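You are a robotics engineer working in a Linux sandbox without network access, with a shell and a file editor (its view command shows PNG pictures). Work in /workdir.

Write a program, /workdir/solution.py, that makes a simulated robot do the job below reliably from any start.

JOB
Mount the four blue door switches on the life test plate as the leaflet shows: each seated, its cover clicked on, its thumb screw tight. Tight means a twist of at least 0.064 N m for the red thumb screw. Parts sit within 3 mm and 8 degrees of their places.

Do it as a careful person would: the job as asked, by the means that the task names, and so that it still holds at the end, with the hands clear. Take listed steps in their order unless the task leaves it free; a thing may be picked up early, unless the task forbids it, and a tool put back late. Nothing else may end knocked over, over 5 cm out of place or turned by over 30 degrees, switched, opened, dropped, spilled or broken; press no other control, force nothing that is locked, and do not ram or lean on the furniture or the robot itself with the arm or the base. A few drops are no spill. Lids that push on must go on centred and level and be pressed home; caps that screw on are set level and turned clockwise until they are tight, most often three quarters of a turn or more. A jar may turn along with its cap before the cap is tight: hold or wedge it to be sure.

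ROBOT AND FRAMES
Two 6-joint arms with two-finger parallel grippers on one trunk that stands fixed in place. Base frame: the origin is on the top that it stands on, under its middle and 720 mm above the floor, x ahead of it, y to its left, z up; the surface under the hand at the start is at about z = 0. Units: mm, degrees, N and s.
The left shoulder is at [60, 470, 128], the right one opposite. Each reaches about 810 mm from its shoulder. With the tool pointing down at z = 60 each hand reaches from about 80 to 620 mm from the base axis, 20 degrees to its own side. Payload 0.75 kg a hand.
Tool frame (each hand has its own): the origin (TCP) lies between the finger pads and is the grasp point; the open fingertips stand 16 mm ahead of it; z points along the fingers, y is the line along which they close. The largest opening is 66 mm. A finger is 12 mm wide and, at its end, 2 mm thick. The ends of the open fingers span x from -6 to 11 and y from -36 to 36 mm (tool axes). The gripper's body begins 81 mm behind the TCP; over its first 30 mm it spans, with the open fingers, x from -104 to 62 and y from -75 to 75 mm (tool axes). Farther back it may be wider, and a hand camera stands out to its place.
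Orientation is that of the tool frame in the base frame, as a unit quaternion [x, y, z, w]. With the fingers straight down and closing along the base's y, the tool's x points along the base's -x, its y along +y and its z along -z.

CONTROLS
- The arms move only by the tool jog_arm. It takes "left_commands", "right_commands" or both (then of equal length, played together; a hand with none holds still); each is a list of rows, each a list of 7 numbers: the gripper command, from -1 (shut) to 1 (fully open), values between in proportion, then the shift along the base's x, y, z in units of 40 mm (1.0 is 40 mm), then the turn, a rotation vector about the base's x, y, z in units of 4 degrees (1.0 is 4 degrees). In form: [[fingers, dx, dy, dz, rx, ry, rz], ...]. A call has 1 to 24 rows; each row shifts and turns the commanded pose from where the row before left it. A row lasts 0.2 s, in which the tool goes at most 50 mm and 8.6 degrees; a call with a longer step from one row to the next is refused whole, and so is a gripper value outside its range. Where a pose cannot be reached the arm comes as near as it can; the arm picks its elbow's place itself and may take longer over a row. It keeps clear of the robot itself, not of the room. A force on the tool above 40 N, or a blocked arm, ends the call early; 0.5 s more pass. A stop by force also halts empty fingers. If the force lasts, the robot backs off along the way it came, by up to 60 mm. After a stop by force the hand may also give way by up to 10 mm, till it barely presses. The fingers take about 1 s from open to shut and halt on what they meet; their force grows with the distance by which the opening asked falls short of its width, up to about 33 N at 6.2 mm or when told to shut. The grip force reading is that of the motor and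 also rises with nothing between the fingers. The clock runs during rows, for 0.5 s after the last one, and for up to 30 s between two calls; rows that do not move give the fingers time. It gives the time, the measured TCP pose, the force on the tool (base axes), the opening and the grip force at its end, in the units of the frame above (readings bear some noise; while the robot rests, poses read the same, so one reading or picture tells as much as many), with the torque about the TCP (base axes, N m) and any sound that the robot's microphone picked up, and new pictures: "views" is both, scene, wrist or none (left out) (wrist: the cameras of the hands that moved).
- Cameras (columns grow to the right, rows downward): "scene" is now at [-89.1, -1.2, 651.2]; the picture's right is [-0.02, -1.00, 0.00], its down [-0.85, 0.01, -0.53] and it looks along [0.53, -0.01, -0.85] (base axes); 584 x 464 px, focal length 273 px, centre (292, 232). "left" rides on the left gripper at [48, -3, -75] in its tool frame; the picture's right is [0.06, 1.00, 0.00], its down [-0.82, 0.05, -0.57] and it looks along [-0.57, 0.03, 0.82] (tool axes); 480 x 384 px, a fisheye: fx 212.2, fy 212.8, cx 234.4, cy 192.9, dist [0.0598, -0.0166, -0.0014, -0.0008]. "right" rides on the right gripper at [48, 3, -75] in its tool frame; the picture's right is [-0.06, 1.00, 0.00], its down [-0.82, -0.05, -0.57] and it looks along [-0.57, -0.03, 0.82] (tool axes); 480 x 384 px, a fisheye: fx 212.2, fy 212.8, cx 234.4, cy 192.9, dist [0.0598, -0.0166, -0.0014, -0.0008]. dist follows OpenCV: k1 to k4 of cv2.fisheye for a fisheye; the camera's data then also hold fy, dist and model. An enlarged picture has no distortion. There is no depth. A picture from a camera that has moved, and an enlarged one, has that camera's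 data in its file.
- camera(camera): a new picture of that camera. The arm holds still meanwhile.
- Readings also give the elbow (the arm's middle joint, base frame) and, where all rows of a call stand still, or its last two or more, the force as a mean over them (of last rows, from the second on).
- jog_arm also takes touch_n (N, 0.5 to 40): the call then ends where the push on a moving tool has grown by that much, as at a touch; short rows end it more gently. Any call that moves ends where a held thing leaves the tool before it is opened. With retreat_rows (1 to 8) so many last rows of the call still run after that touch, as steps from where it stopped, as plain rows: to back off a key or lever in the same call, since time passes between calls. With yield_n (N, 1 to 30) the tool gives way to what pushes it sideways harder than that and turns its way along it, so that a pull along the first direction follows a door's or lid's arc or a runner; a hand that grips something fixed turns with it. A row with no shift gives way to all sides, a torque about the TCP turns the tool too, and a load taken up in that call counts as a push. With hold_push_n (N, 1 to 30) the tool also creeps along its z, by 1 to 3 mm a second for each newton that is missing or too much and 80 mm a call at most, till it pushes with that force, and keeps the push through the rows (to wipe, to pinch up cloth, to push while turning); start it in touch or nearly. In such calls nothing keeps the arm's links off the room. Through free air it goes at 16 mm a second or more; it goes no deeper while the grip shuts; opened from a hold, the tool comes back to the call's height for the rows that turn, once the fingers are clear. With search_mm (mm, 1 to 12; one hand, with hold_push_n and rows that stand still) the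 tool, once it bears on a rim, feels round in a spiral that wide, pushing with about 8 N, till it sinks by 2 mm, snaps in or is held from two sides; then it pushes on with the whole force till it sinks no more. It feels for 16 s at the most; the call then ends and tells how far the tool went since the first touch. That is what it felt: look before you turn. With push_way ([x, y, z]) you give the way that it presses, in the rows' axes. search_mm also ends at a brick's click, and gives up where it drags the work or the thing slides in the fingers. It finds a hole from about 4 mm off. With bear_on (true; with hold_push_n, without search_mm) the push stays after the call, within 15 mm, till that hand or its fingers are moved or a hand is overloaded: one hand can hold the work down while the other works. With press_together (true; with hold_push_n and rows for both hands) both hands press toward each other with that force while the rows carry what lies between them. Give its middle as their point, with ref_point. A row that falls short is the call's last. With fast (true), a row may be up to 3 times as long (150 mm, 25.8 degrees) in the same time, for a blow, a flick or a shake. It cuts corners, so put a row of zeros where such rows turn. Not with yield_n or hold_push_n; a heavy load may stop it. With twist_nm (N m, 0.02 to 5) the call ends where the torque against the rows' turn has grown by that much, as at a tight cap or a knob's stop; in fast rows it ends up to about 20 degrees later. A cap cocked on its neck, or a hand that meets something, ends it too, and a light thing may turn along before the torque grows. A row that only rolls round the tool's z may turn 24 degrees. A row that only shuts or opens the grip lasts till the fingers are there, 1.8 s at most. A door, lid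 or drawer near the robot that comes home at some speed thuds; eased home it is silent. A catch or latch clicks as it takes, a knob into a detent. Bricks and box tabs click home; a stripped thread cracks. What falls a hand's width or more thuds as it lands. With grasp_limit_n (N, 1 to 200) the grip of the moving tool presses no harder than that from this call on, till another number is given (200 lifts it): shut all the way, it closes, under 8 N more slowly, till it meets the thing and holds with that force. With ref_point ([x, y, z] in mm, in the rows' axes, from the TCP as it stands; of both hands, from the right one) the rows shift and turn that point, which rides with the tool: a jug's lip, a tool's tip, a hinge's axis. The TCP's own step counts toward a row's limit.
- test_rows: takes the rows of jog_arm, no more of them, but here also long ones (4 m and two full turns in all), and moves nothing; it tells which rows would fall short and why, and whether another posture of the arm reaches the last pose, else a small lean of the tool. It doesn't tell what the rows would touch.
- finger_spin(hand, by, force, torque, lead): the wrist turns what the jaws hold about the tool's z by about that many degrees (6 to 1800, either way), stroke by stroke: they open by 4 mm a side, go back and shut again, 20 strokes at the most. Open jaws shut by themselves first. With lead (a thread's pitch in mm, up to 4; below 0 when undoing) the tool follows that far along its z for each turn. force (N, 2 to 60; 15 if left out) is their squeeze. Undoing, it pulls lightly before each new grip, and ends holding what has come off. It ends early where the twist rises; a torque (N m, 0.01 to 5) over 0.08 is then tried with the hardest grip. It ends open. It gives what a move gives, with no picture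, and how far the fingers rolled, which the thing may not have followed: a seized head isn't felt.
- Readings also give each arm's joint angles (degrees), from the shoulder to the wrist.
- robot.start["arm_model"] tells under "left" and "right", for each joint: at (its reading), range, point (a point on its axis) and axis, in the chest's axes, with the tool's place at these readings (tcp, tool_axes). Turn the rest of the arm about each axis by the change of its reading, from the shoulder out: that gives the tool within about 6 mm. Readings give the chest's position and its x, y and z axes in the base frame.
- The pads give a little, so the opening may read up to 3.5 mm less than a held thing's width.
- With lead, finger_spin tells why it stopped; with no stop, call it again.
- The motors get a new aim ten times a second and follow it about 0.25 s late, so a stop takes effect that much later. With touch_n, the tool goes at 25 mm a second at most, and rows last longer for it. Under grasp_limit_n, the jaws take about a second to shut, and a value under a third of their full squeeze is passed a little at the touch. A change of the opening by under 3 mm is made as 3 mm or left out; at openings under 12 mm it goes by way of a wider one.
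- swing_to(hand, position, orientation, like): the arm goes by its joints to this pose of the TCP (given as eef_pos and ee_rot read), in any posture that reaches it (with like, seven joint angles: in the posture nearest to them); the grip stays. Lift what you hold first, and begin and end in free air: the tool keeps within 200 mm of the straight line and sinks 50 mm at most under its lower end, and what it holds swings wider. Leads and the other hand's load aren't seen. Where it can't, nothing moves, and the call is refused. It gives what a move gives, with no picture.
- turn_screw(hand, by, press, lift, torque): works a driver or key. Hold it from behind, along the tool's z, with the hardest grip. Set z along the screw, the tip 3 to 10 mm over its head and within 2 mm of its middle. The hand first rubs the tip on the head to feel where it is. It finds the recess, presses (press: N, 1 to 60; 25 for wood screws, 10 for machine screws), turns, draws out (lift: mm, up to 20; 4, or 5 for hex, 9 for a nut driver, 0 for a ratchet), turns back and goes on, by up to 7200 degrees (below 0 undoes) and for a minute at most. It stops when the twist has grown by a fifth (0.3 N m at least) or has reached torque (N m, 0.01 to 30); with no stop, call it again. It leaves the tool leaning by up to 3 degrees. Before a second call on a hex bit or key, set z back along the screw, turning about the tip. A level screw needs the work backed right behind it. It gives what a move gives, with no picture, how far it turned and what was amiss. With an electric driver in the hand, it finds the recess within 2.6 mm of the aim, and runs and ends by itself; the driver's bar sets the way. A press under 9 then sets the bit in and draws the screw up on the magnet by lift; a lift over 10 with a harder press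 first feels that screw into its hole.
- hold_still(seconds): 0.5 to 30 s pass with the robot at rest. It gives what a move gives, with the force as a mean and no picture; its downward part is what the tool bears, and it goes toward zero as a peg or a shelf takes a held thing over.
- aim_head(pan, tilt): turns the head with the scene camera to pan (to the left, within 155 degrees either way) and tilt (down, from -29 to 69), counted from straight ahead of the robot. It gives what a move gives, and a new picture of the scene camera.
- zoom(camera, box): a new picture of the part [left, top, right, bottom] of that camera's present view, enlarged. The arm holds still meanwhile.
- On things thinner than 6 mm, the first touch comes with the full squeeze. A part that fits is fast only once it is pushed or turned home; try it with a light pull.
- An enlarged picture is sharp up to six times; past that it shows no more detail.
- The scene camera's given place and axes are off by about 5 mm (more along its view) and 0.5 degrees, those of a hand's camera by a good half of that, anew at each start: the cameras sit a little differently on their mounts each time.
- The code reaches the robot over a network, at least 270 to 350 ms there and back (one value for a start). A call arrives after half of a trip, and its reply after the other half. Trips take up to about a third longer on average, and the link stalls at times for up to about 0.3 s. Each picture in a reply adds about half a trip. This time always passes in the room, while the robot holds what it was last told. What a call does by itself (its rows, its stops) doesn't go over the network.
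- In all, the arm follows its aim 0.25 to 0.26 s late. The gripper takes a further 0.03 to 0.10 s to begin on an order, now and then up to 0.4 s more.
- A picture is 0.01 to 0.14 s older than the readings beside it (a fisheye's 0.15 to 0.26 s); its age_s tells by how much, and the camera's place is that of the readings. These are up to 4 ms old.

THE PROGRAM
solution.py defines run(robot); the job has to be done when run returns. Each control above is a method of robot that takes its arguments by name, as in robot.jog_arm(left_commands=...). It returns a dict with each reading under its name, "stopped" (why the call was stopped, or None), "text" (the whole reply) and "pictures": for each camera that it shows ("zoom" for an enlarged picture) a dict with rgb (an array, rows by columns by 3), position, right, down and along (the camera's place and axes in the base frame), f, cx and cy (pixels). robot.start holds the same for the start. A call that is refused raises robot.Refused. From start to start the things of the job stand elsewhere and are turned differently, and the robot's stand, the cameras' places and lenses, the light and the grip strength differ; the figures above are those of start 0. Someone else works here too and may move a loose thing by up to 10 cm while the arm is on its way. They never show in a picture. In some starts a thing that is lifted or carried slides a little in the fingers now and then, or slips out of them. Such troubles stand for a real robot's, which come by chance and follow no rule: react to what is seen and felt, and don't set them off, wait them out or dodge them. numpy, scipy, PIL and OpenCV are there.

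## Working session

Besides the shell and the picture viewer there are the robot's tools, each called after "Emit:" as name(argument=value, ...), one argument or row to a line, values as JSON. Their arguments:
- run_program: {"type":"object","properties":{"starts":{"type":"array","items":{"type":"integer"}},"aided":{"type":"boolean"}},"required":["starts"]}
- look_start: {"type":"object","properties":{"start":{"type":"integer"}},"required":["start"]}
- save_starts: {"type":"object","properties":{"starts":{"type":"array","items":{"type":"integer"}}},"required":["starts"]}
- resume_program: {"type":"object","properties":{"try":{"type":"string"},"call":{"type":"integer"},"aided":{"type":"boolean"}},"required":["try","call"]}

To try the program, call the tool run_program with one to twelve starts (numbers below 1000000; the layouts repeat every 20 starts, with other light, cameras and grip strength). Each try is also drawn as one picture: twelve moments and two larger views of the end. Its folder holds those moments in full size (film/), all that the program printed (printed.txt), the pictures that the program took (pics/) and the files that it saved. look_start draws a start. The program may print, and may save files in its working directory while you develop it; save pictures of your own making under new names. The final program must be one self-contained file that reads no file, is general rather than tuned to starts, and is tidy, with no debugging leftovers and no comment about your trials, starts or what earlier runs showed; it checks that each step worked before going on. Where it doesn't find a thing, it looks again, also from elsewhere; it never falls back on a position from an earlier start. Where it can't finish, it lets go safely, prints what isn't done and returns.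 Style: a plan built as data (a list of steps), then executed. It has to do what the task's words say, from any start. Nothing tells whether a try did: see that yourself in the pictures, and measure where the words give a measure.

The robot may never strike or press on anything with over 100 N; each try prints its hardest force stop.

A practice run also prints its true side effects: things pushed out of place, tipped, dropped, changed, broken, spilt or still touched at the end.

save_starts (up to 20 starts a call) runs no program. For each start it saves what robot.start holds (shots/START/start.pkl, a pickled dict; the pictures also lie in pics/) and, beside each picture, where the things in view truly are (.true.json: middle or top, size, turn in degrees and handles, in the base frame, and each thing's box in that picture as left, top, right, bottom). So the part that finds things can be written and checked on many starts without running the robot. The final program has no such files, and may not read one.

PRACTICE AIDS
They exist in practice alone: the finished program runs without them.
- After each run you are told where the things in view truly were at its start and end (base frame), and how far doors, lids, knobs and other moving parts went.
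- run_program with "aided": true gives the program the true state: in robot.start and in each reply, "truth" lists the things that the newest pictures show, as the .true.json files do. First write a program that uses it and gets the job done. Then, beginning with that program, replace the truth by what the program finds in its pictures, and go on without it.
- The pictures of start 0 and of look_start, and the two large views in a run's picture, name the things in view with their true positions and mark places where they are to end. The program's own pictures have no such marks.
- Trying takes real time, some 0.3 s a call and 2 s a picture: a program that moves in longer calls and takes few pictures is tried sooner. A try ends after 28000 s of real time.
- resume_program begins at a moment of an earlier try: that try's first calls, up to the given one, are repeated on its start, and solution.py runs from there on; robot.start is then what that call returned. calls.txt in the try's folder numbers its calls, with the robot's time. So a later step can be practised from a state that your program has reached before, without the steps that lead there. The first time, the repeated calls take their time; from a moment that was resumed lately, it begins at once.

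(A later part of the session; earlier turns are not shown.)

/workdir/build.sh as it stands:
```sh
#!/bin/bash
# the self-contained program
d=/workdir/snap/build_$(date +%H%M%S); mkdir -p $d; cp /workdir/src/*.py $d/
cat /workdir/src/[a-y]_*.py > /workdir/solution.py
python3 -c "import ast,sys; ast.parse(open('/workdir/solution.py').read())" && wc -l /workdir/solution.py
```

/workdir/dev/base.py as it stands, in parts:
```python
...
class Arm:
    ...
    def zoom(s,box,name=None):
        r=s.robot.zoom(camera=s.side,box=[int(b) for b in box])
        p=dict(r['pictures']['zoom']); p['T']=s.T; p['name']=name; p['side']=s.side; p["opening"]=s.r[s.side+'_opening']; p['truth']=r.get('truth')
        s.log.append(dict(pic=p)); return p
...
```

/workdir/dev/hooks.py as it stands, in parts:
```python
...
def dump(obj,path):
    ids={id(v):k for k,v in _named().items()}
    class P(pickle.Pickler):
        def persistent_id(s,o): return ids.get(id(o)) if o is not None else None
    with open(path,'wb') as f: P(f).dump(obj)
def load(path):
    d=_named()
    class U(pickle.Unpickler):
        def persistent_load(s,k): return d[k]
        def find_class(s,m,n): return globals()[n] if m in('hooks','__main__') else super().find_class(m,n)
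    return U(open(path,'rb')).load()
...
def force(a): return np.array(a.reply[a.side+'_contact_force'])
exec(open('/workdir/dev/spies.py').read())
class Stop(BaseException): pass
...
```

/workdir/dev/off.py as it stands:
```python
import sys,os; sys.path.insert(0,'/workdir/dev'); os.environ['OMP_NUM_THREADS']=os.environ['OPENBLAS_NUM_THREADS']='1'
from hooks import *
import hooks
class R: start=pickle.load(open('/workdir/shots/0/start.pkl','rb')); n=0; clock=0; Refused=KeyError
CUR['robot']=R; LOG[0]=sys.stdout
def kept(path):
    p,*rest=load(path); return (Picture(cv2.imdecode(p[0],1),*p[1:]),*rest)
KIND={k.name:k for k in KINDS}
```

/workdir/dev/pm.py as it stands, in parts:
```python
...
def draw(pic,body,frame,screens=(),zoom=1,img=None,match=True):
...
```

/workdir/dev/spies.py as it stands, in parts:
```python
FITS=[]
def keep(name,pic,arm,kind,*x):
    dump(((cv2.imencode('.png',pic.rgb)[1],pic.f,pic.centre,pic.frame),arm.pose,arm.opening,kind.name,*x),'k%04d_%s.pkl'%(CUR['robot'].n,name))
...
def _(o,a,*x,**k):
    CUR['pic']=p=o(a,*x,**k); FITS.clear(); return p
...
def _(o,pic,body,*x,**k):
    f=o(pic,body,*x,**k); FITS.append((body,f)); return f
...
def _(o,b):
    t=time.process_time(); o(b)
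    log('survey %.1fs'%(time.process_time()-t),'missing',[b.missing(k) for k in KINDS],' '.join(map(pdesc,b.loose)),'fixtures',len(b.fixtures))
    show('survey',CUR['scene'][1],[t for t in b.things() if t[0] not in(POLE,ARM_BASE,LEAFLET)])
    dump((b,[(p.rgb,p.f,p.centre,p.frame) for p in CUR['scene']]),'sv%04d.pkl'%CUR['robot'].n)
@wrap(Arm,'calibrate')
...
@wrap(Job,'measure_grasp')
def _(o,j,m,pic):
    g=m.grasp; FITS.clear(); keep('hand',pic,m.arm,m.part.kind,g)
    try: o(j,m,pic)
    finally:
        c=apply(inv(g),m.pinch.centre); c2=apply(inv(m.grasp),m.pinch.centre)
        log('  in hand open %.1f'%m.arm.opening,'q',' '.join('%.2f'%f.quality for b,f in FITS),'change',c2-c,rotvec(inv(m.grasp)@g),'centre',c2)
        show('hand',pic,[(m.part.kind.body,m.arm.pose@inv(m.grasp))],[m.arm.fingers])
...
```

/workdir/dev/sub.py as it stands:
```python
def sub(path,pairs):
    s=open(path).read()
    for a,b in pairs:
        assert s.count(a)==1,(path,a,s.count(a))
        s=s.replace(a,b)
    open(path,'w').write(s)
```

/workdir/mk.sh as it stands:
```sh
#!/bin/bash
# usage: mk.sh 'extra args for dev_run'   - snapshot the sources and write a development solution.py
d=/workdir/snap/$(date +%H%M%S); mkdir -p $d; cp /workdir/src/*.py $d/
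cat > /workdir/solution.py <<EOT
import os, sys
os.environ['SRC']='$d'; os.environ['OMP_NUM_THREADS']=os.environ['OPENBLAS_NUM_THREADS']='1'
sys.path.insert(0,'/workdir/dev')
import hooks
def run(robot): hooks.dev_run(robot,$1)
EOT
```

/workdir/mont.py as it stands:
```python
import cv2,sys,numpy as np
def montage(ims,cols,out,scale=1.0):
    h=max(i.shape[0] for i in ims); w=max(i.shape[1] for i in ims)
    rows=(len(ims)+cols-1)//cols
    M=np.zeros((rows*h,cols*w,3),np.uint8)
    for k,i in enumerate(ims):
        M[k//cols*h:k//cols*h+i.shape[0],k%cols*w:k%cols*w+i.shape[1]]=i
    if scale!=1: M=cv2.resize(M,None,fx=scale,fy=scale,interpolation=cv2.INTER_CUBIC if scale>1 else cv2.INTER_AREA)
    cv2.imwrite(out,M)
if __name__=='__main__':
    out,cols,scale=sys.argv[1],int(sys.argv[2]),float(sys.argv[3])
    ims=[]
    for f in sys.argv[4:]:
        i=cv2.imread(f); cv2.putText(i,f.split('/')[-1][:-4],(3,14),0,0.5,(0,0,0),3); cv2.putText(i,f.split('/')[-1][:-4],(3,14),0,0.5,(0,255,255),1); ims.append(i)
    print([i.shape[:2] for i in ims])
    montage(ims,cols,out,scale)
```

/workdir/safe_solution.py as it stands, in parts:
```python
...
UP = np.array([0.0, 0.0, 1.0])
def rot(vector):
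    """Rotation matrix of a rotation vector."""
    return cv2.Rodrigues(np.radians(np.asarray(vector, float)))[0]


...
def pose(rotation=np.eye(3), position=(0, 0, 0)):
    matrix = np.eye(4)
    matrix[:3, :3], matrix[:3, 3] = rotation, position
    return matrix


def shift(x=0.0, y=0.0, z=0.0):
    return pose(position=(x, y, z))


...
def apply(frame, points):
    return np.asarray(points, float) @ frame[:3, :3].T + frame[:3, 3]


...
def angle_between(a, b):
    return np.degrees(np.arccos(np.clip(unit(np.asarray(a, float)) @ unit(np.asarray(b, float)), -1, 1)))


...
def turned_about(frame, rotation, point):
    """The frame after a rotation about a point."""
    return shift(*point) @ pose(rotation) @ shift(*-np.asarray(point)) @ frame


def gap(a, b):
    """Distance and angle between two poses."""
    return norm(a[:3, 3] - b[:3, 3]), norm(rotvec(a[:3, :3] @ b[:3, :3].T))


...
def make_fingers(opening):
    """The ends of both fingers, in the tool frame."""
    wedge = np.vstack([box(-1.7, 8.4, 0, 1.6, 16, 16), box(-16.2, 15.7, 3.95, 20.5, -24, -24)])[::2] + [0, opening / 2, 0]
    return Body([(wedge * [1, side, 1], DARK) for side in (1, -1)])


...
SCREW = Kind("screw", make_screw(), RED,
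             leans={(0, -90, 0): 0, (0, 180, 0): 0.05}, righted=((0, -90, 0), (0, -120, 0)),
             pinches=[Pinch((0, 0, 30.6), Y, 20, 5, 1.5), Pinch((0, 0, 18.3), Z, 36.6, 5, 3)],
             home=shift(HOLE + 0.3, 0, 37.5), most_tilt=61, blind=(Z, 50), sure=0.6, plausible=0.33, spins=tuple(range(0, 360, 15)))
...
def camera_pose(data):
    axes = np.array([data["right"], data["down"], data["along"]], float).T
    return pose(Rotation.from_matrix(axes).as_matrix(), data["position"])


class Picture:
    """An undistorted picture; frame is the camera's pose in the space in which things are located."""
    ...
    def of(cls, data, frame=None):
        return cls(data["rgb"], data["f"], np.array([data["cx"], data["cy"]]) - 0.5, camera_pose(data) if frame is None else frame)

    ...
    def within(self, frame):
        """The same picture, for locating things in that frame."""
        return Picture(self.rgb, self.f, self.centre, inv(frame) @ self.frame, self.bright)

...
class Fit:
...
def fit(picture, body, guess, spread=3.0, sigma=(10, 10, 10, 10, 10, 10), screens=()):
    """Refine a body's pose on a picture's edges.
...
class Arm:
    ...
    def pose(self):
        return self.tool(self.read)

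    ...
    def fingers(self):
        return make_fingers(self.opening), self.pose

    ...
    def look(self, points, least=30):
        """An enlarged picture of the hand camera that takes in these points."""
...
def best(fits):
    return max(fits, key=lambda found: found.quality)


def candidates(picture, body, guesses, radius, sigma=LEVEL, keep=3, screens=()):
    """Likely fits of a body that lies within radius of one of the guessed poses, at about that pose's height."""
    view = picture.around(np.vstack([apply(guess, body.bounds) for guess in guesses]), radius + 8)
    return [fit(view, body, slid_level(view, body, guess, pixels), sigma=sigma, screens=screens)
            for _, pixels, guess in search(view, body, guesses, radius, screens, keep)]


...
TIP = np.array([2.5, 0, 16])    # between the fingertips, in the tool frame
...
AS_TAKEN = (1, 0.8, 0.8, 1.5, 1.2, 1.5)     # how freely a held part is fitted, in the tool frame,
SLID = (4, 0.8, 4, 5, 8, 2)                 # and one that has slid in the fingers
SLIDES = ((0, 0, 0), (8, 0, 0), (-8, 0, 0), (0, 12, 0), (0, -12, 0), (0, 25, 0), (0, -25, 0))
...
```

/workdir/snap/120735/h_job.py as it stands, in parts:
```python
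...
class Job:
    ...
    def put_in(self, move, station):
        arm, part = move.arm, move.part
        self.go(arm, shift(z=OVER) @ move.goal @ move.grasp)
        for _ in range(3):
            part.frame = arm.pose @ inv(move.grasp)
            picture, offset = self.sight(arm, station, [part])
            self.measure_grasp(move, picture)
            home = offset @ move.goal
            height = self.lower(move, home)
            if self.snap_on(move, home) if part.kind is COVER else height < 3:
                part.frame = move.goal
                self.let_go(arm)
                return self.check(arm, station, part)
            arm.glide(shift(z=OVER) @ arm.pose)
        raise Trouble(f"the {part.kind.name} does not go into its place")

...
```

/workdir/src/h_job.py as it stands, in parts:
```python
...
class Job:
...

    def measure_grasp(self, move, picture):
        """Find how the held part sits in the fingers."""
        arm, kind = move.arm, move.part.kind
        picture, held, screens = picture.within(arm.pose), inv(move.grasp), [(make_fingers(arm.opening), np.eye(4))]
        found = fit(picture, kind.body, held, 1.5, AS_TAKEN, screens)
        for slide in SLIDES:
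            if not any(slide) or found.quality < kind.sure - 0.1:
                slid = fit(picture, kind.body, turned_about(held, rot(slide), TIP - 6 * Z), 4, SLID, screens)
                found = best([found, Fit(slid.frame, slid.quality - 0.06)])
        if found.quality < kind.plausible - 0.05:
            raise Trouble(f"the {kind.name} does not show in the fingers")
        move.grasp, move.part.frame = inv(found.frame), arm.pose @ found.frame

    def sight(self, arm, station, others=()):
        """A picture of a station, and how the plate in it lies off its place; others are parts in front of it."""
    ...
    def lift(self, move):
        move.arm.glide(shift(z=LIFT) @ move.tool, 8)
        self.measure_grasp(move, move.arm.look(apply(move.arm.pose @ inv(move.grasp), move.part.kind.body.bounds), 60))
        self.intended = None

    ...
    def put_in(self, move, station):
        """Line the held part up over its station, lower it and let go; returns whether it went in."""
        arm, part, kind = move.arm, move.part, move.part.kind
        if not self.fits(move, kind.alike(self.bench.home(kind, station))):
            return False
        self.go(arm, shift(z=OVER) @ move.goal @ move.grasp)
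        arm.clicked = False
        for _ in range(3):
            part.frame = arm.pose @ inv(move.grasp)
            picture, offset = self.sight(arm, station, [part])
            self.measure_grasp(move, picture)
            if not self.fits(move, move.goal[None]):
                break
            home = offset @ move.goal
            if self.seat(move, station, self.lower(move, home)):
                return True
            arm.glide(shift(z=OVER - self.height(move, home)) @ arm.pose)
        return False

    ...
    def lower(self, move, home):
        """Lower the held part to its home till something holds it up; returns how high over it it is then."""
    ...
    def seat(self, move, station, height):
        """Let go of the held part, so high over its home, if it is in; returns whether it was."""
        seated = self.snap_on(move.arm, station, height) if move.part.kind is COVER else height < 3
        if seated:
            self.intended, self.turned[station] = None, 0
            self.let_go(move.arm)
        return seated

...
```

```bash
cd /workdir; cat > solution.py <<'EOF'
def run(robot):
    print({k: v for k, v in robot.start.items() if k.startswith('right_')})
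    robot.zoom(camera='right', box=[150, 60, 330, 240])
    robot.zoom(camera='scene', box=[300, 160, 380, 240])
    r = robot.jog_arm(right_commands=[[31 / 33 - 1, 0, 0, 0, 0, 0, 0]])
    robot.zoom(camera='right', box=[150, 60, 330, 240])
EOF
```

```text
(no output)
```

Emit:
resume_program(
  try="039_start72",
  call=326,
)

```text
start 72: the program ran to its end; ended at 568 s after 4 calls; force stops 0; side effects: none; picture: runs/040_start72/film.png
truly, at the start (base frame, mm): blue door switch middle [385.0, 271.0, 8.0], turned -172.0 degrees; blue door switch middle [157.0, 344.0, 14.0], turned -43.0 degrees; blue door switch middle [461.0, 332.0, 8.0], turned -23.0 degrees; blue door switch middle [383.0, 193.0, 8.0], turned 169.0 degrees; grey switch cover middle [167.0, 27.0, 8.0], turned 135.0 degrees; red thumb screw middle [461.0, 123.0, 10.0], turned 136.0 degrees; grey switch cover middle [205.0, -110.0, 8.0], turned 51.0 degrees; red thumb screw middle [434.0, -95.0, 10.0], turned 17.0 degrees; grey switch cover middle [150.0, 138.0, 8.0], turned -165.0 degrees; red thumb screw middle [285.0, 176.0, 10.0], turned -21.0 degrees; grey switch cover middle [327.0, -114.0, 8.0], turned -77.0 degrees; red thumb screw middle [247.0, 60.0, 10.0], turned -115.0 degrees; boot tip middle [324.0, -100.0, 18.0], slid to 0.0 (shut 0.0, open 4.0); boot tip middle [177.0, 17.0, 18.0], slid to 0.0 (shut 0.0, open 4.0); screw holder middle [418.0, 50.0, 8.0], turned -90.0 degrees; boot tip middle [197.0, -121.0, 18.0], slid to 0.0 (shut 0.0, open 4.0)
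truly, at the end (base frame, mm): blue door switch middle [314.0, 24.0, 28.0], turned 0.0 degrees; blue door switch middle [314.0, 128.0, 28.0], turned 0.0 degrees; blue door switch middle [314.0, 76.0, 28.0], turned 0.0 degrees; blue door switch middle [314.0, -27.0, 28.0], turned 3.0 degrees; grey switch cover middle [314.0, 128.0, 45.0], turned 0.0 degrees; red thumb screw middle [461.0, 123.0, 10.0], turned 136.0 degrees; grey switch cover middle [314.0, 24.0, 45.0], turned 0.0 degrees; red thumb screw middle [286.0, -84.0, 10.0], turned -3.0 degrees; grey switch cover middle [314.0, 76.0, 45.0], turned 0.0 degrees; red thumb screw middle [285.0, 176.0, 10.0], turned -21.0 degrees; grey switch cover middle [314.0, -27.0, 45.0], turned 3.0 degrees; red thumb screw middle [247.0, 60.0, 10.0], turned -115.0 degrees; boot tip middle [300.0, -28.0, 55.0], slid to 0.0 (shut 0.0, open 4.0); boot tip middle [300.0, 76.0, 55.0], slid to 0.0 (shut 0.0, open 4.0); screw holder middle [418.0, 50.0, 8.0], turned -90.0 degrees; boot tip middle [300.0, 128.0, 55.0], slid to 0.0 (shut 0.0, open 4.0)
truly, parts that move: boot tip slides from 0 (shut) to 4 (open) mm: 0 at the start, 0 to 0 on the way, 0 at the end; switch plunger slides from 0 (shut) to 8 (open) mm: 0 at the start, 0 to 7.7 on the way, 0 at the end
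{'right_eef_pos': [330.1, -36.9, 78.2], 'right_ee_rot': [-0.623, 0.656, 0.301, 0.302], 'right_contact_force': [0.3, 0.7, 1.9], 'right_moment': [0.12, -0.02, -0.02], 'right_opening': 18.2, 'right_grasp_force': 31.2, 'right_joint angles': [46.4, 18.5, 0.0, 110.3, 74.9, 32.2, -100.8], 'right_elbow': [165.1, -360.0, 394.0]}
```

```bash
cd /workdir; ls runs/040_start72/pics; python3 mont.py /tmp/m.png 3 0.75 runs/040_start72/pics/*zoom.png
```

```text
373_zoom.json
373_zoom.png
374_zoom.json
374_zoom.png
376_zoom.json
376_zoom.png
[(480, 480), (464, 584), (480, 480)]
```

View /tmp/m.png

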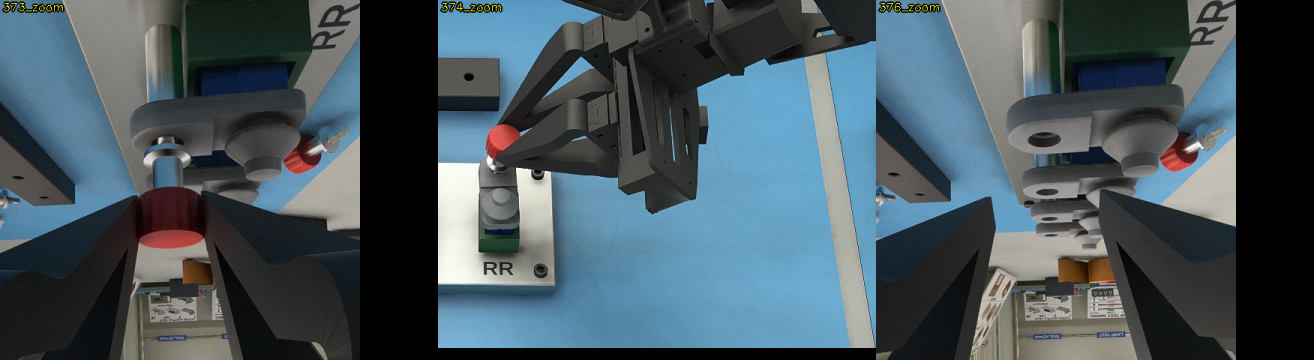

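```bash
cd /workdir/dev; cat > /tmp/h.py <<'EOF'
import sys; sys.path.insert(0,'/workdir/dev')
from off import *
import json
def lp(p):
    d=json.load(open(p[:-4]+'.json')); d['rgb']=cv2.imread(p)[...,::-1]; return d
tool=pose(Rotation.from_quat([-0.623, 0.656, 0.301, 0.302]).as_matrix(),[330.1, -36.9, 78.2])
d2=lp('/workdir/runs/040_start72/pics/373_zoom.png'); mount=inv(tool)@camera_pose(d2)
d1=lp('/workdir/runs/039_start72/pics/360_zoom.png')
p1,p2=Picture.of(d1,mount),Picture.of(d2,mount)
screens=[(make_fingers(18.2),np.eye(4))]
guess=shift(*TIP-5*Z)@pose(tool[:3,:3].T)@shift(z=-30.6)
f1=best(candidates(p1,SCREW.body,[guess],8,(3,3,3,5,8,5),3,screens)); f1=fit(p1,SCREW.body,f1.frame,1.5,SLID,screens)
print(f1.quality,f1.frame[:3,3],angle_between((tool@f1.frame)[:3,2],UP))
held=f1.frame
found=fit(p2,SCREW.body,held,1.5,AS_TAKEN,screens); print('as taken',found.quality,angle_between(found.frame[:3,2],held[:3,2]))
for slide in SLIDES:
    s=fit(p2,SCREW.body,turned_about(held,rot(slide),TIP-6*Z),4,SLID,screens); print(slide,'%.2f'%s.quality,s.frame[:3,3]-held[:3,3],'%.1f'%angle_between(s.frame[:3,2],held[:3,2]))
    found=best([found,Fit(s.frame,s.quality-.06)])
cv2.imwrite('/tmp/m.png',np.hstack([draw(p1,SCREW.body,held,screens),draw(p2,SCREW.body,found.frame,screens)]))
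EOF
python3 /tmp/h.py
```

```text
0.49389537852421705 [28.4  0.4 29.0] 3.225478069986585
as taken 0.3321198701900243 0.49255975702863747
(0, 0, 0) 0.44 [-1.9  0.1  3.3] 5.7
(8, 0, 0) 0.36 [-1.4 -2.3  2.1] 6.6
(-8, 0, 0) 0.45 [-1.7  1.5  2.7] 6.0
(0, 12, 0) 0.32 [ 3.1  0.2 -5.0] 13.7
(0, -12, 0) 0.72 [-5.8  0.1  9.6] 10.2
(0, 25, 0) 0.33 [  6.4  -0.6 -10.9] 24.1
(0, -25, 0) 0.72 [-5.9  0.2  9.6] 10.3
```

View /tmp/m.png

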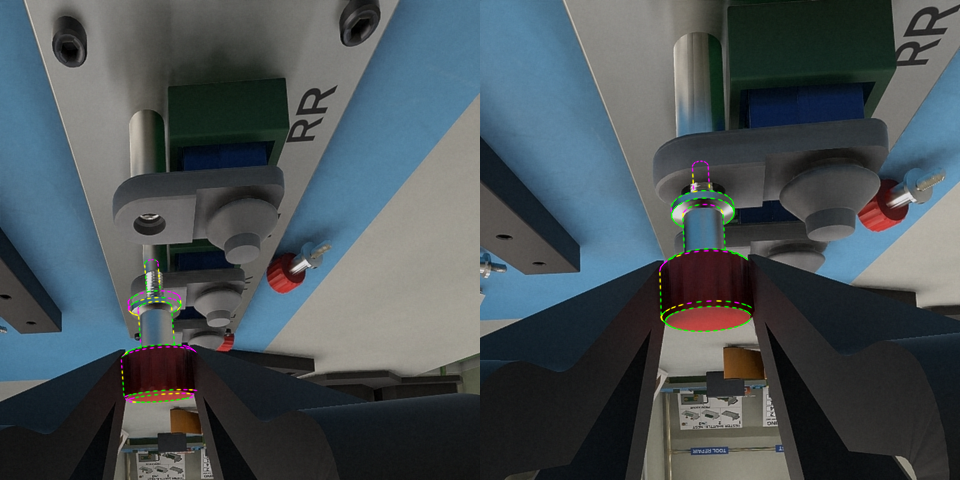

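```bash
cd /workdir/dev; cat >> /tmp/h.py <<'EOF'
print('---')
def show1(f,n): print(n,'%.2f'%f.quality,'tip',f.frame[:3,3],'head',apply(f.frame,(0,0,30.6)),'axis',100*f.frame[:3,2],'%.1f'%angle_between((tool@f.frame)[:3,2],UP))
g=fit(p2,SCREW.body,found.frame,1.5,(9,)*6,screens); show1(g,'lowered')
h=fit(p1,SCREW.body,g.frame,3,(9,)*6,screens); h=fit(p1,SCREW.body,h.frame,1.5,(9,)*6,screens); show1(h,'lined up'); show1(f1,'f1')
p0=Picture.of(lp('/workdir/runs/039_start72/pics/357_zoom.png'))
d0=lp('/workdir/runs/039_start72/pics/357_zoom.png')
# the zoom's axes differ from picture to picture only by the arm
p0=Picture.of(d0,mount); k=fit(p0,SCREW.body,h.frame,3,(9,)*6,screens); k=fit(p0,SCREW.body,k.frame,1.5,(9,)*6,screens); show1(k,'lifted')
cv2.imwrite('/tmp/m.png',np.hstack([draw(p0,SCREW.body,k.frame,screens),draw(p1,SCREW.body,h.frame,screens)]))
EOF
python3 /tmp/h.py | sed -n '/---/,$p'
```

```text
---
lowered 0.72 tip [22.5  0.5 38.7] head [ 1.5  0.7 16.5] axis [-68.8   0.5 -72.5] 7.0
lined up 0.71 tip [24.4  0.9 36.0] head [ 1.1  0.8 16.2] axis [-76.2  -0.4 -64.8] 1.5
f1 0.49 tip [28.4  0.4 29.0] head [ 3.8  1.3 10.9] axis [-80.5   2.8 -59.3] 3.2
lifted 0.53 tip [24.2  0.5 41.6] head [-1.5  0.4 25.1] axis [-84.2  -0.4 -53.9] 7.0
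```

```bash
cd /workdir; cat > /tmp/e.py <<'EOF'
import sys; sys.path.insert(0,'/workdir/dev')
from sub import sub
sub('/workdir/src/h_job.py',[
("""    def measure_grasp(self, move, picture):
        \"\"\"Find how the held part sits in the fingers.\"\"\"
        arm, kind = move.arm, move.part.kind
        picture, held, screens = picture.within(arm.pose), inv(move.grasp), [(make_fingers(arm.opening), np.eye(4))]
""","""    def measure_grasp(self, move, picture=None):
        \"\"\"Find how the held part sits in the fingers; returns how far its origin has moved in them.\"\"\"
        arm, kind, held = move.arm, move.part.kind, inv(move.grasp)
        picture = picture or arm.look(apply(arm.pose @ held, kind.body.bounds), 60)
        picture, screens = picture.within(arm.pose), [(make_fingers(arm.opening), np.eye(4))]
"""),
("""        move.grasp, move.part.frame = inv(found.frame), arm.pose @ found.frame
""","""        move.grasp, move.part.frame = inv(found.frame), arm.pose @ found.frame
        return gap(found.frame, held)[0]
"""),
("""        self.measure_grasp(move, move.arm.look(apply(move.arm.pose @ inv(move.grasp), move.part.kind.body.bounds), 60))
""","""        self.measure_grasp(move)
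"""),
("""        for _ in range(3):
            part.frame = arm.pose @ inv(move.grasp)
""","""        for is_last in (False, False, True):
            part.frame = arm.pose @ inv(move.grasp)
"""),
("""            if self.seat(move, station, self.lower(move, home)):
                return True
""","""            height = self.lower(move, home)
            askew = kind is SCREW and not is_last and self.measure_grasp(move) > 2.5
            if not askew and self.seat(move, station, height):
                return True
"""),
])
sub('/workdir/dev/spies.py',[("""def _(o,j,m,pic):
    g=m.grasp; FITS.clear(); keep('hand',pic,m.arm,m.part.kind,g)
    try: o(j,m,pic)
    finally:
""","""def _(o,j,m,pic=None):
    g=m.grasp; FITS.clear()
    try: return o(j,m,pic)
    finally:
        pic=pic or CUR['pic']; keep('hand',pic,m.arm,m.part.kind,g)
"""),("'centre',c2)","'centre',c2,'origin moved %.1f'%gap(inv(g),inv(m.grasp))[0],'z %.0f'%m.part.frame[2,3])"),
("""    dump((b,[(p.rgb,p.f,p.centre,p.frame) for p in CUR['scene']]),'sv%04d.pkl'%CUR['robot'].n)""",
"""    for p in [b.last,*(x[0] for x in b.outsets.values())]: p._blurred={}; [p.__dict__.pop(k,None) for k in ('stuff','shade')]
    dump((b,[(p.rgb,p.f,p.centre,p.frame) for p in CUR['scene']]),'sv%04d.pkl'%CUR['robot'].n)""")])
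EOF
python3 /tmp/e.py; ./build.sh; python3 dev/lint.py | tail -2; ./mk.sh "drops=1,cap=3200"; df -h /workdir | tail -1
```

```text
1935 /workdir/solution.py
never read []
long lines [] lines 1935
/dev/vda        252G  5.3G   76G   7% /
```

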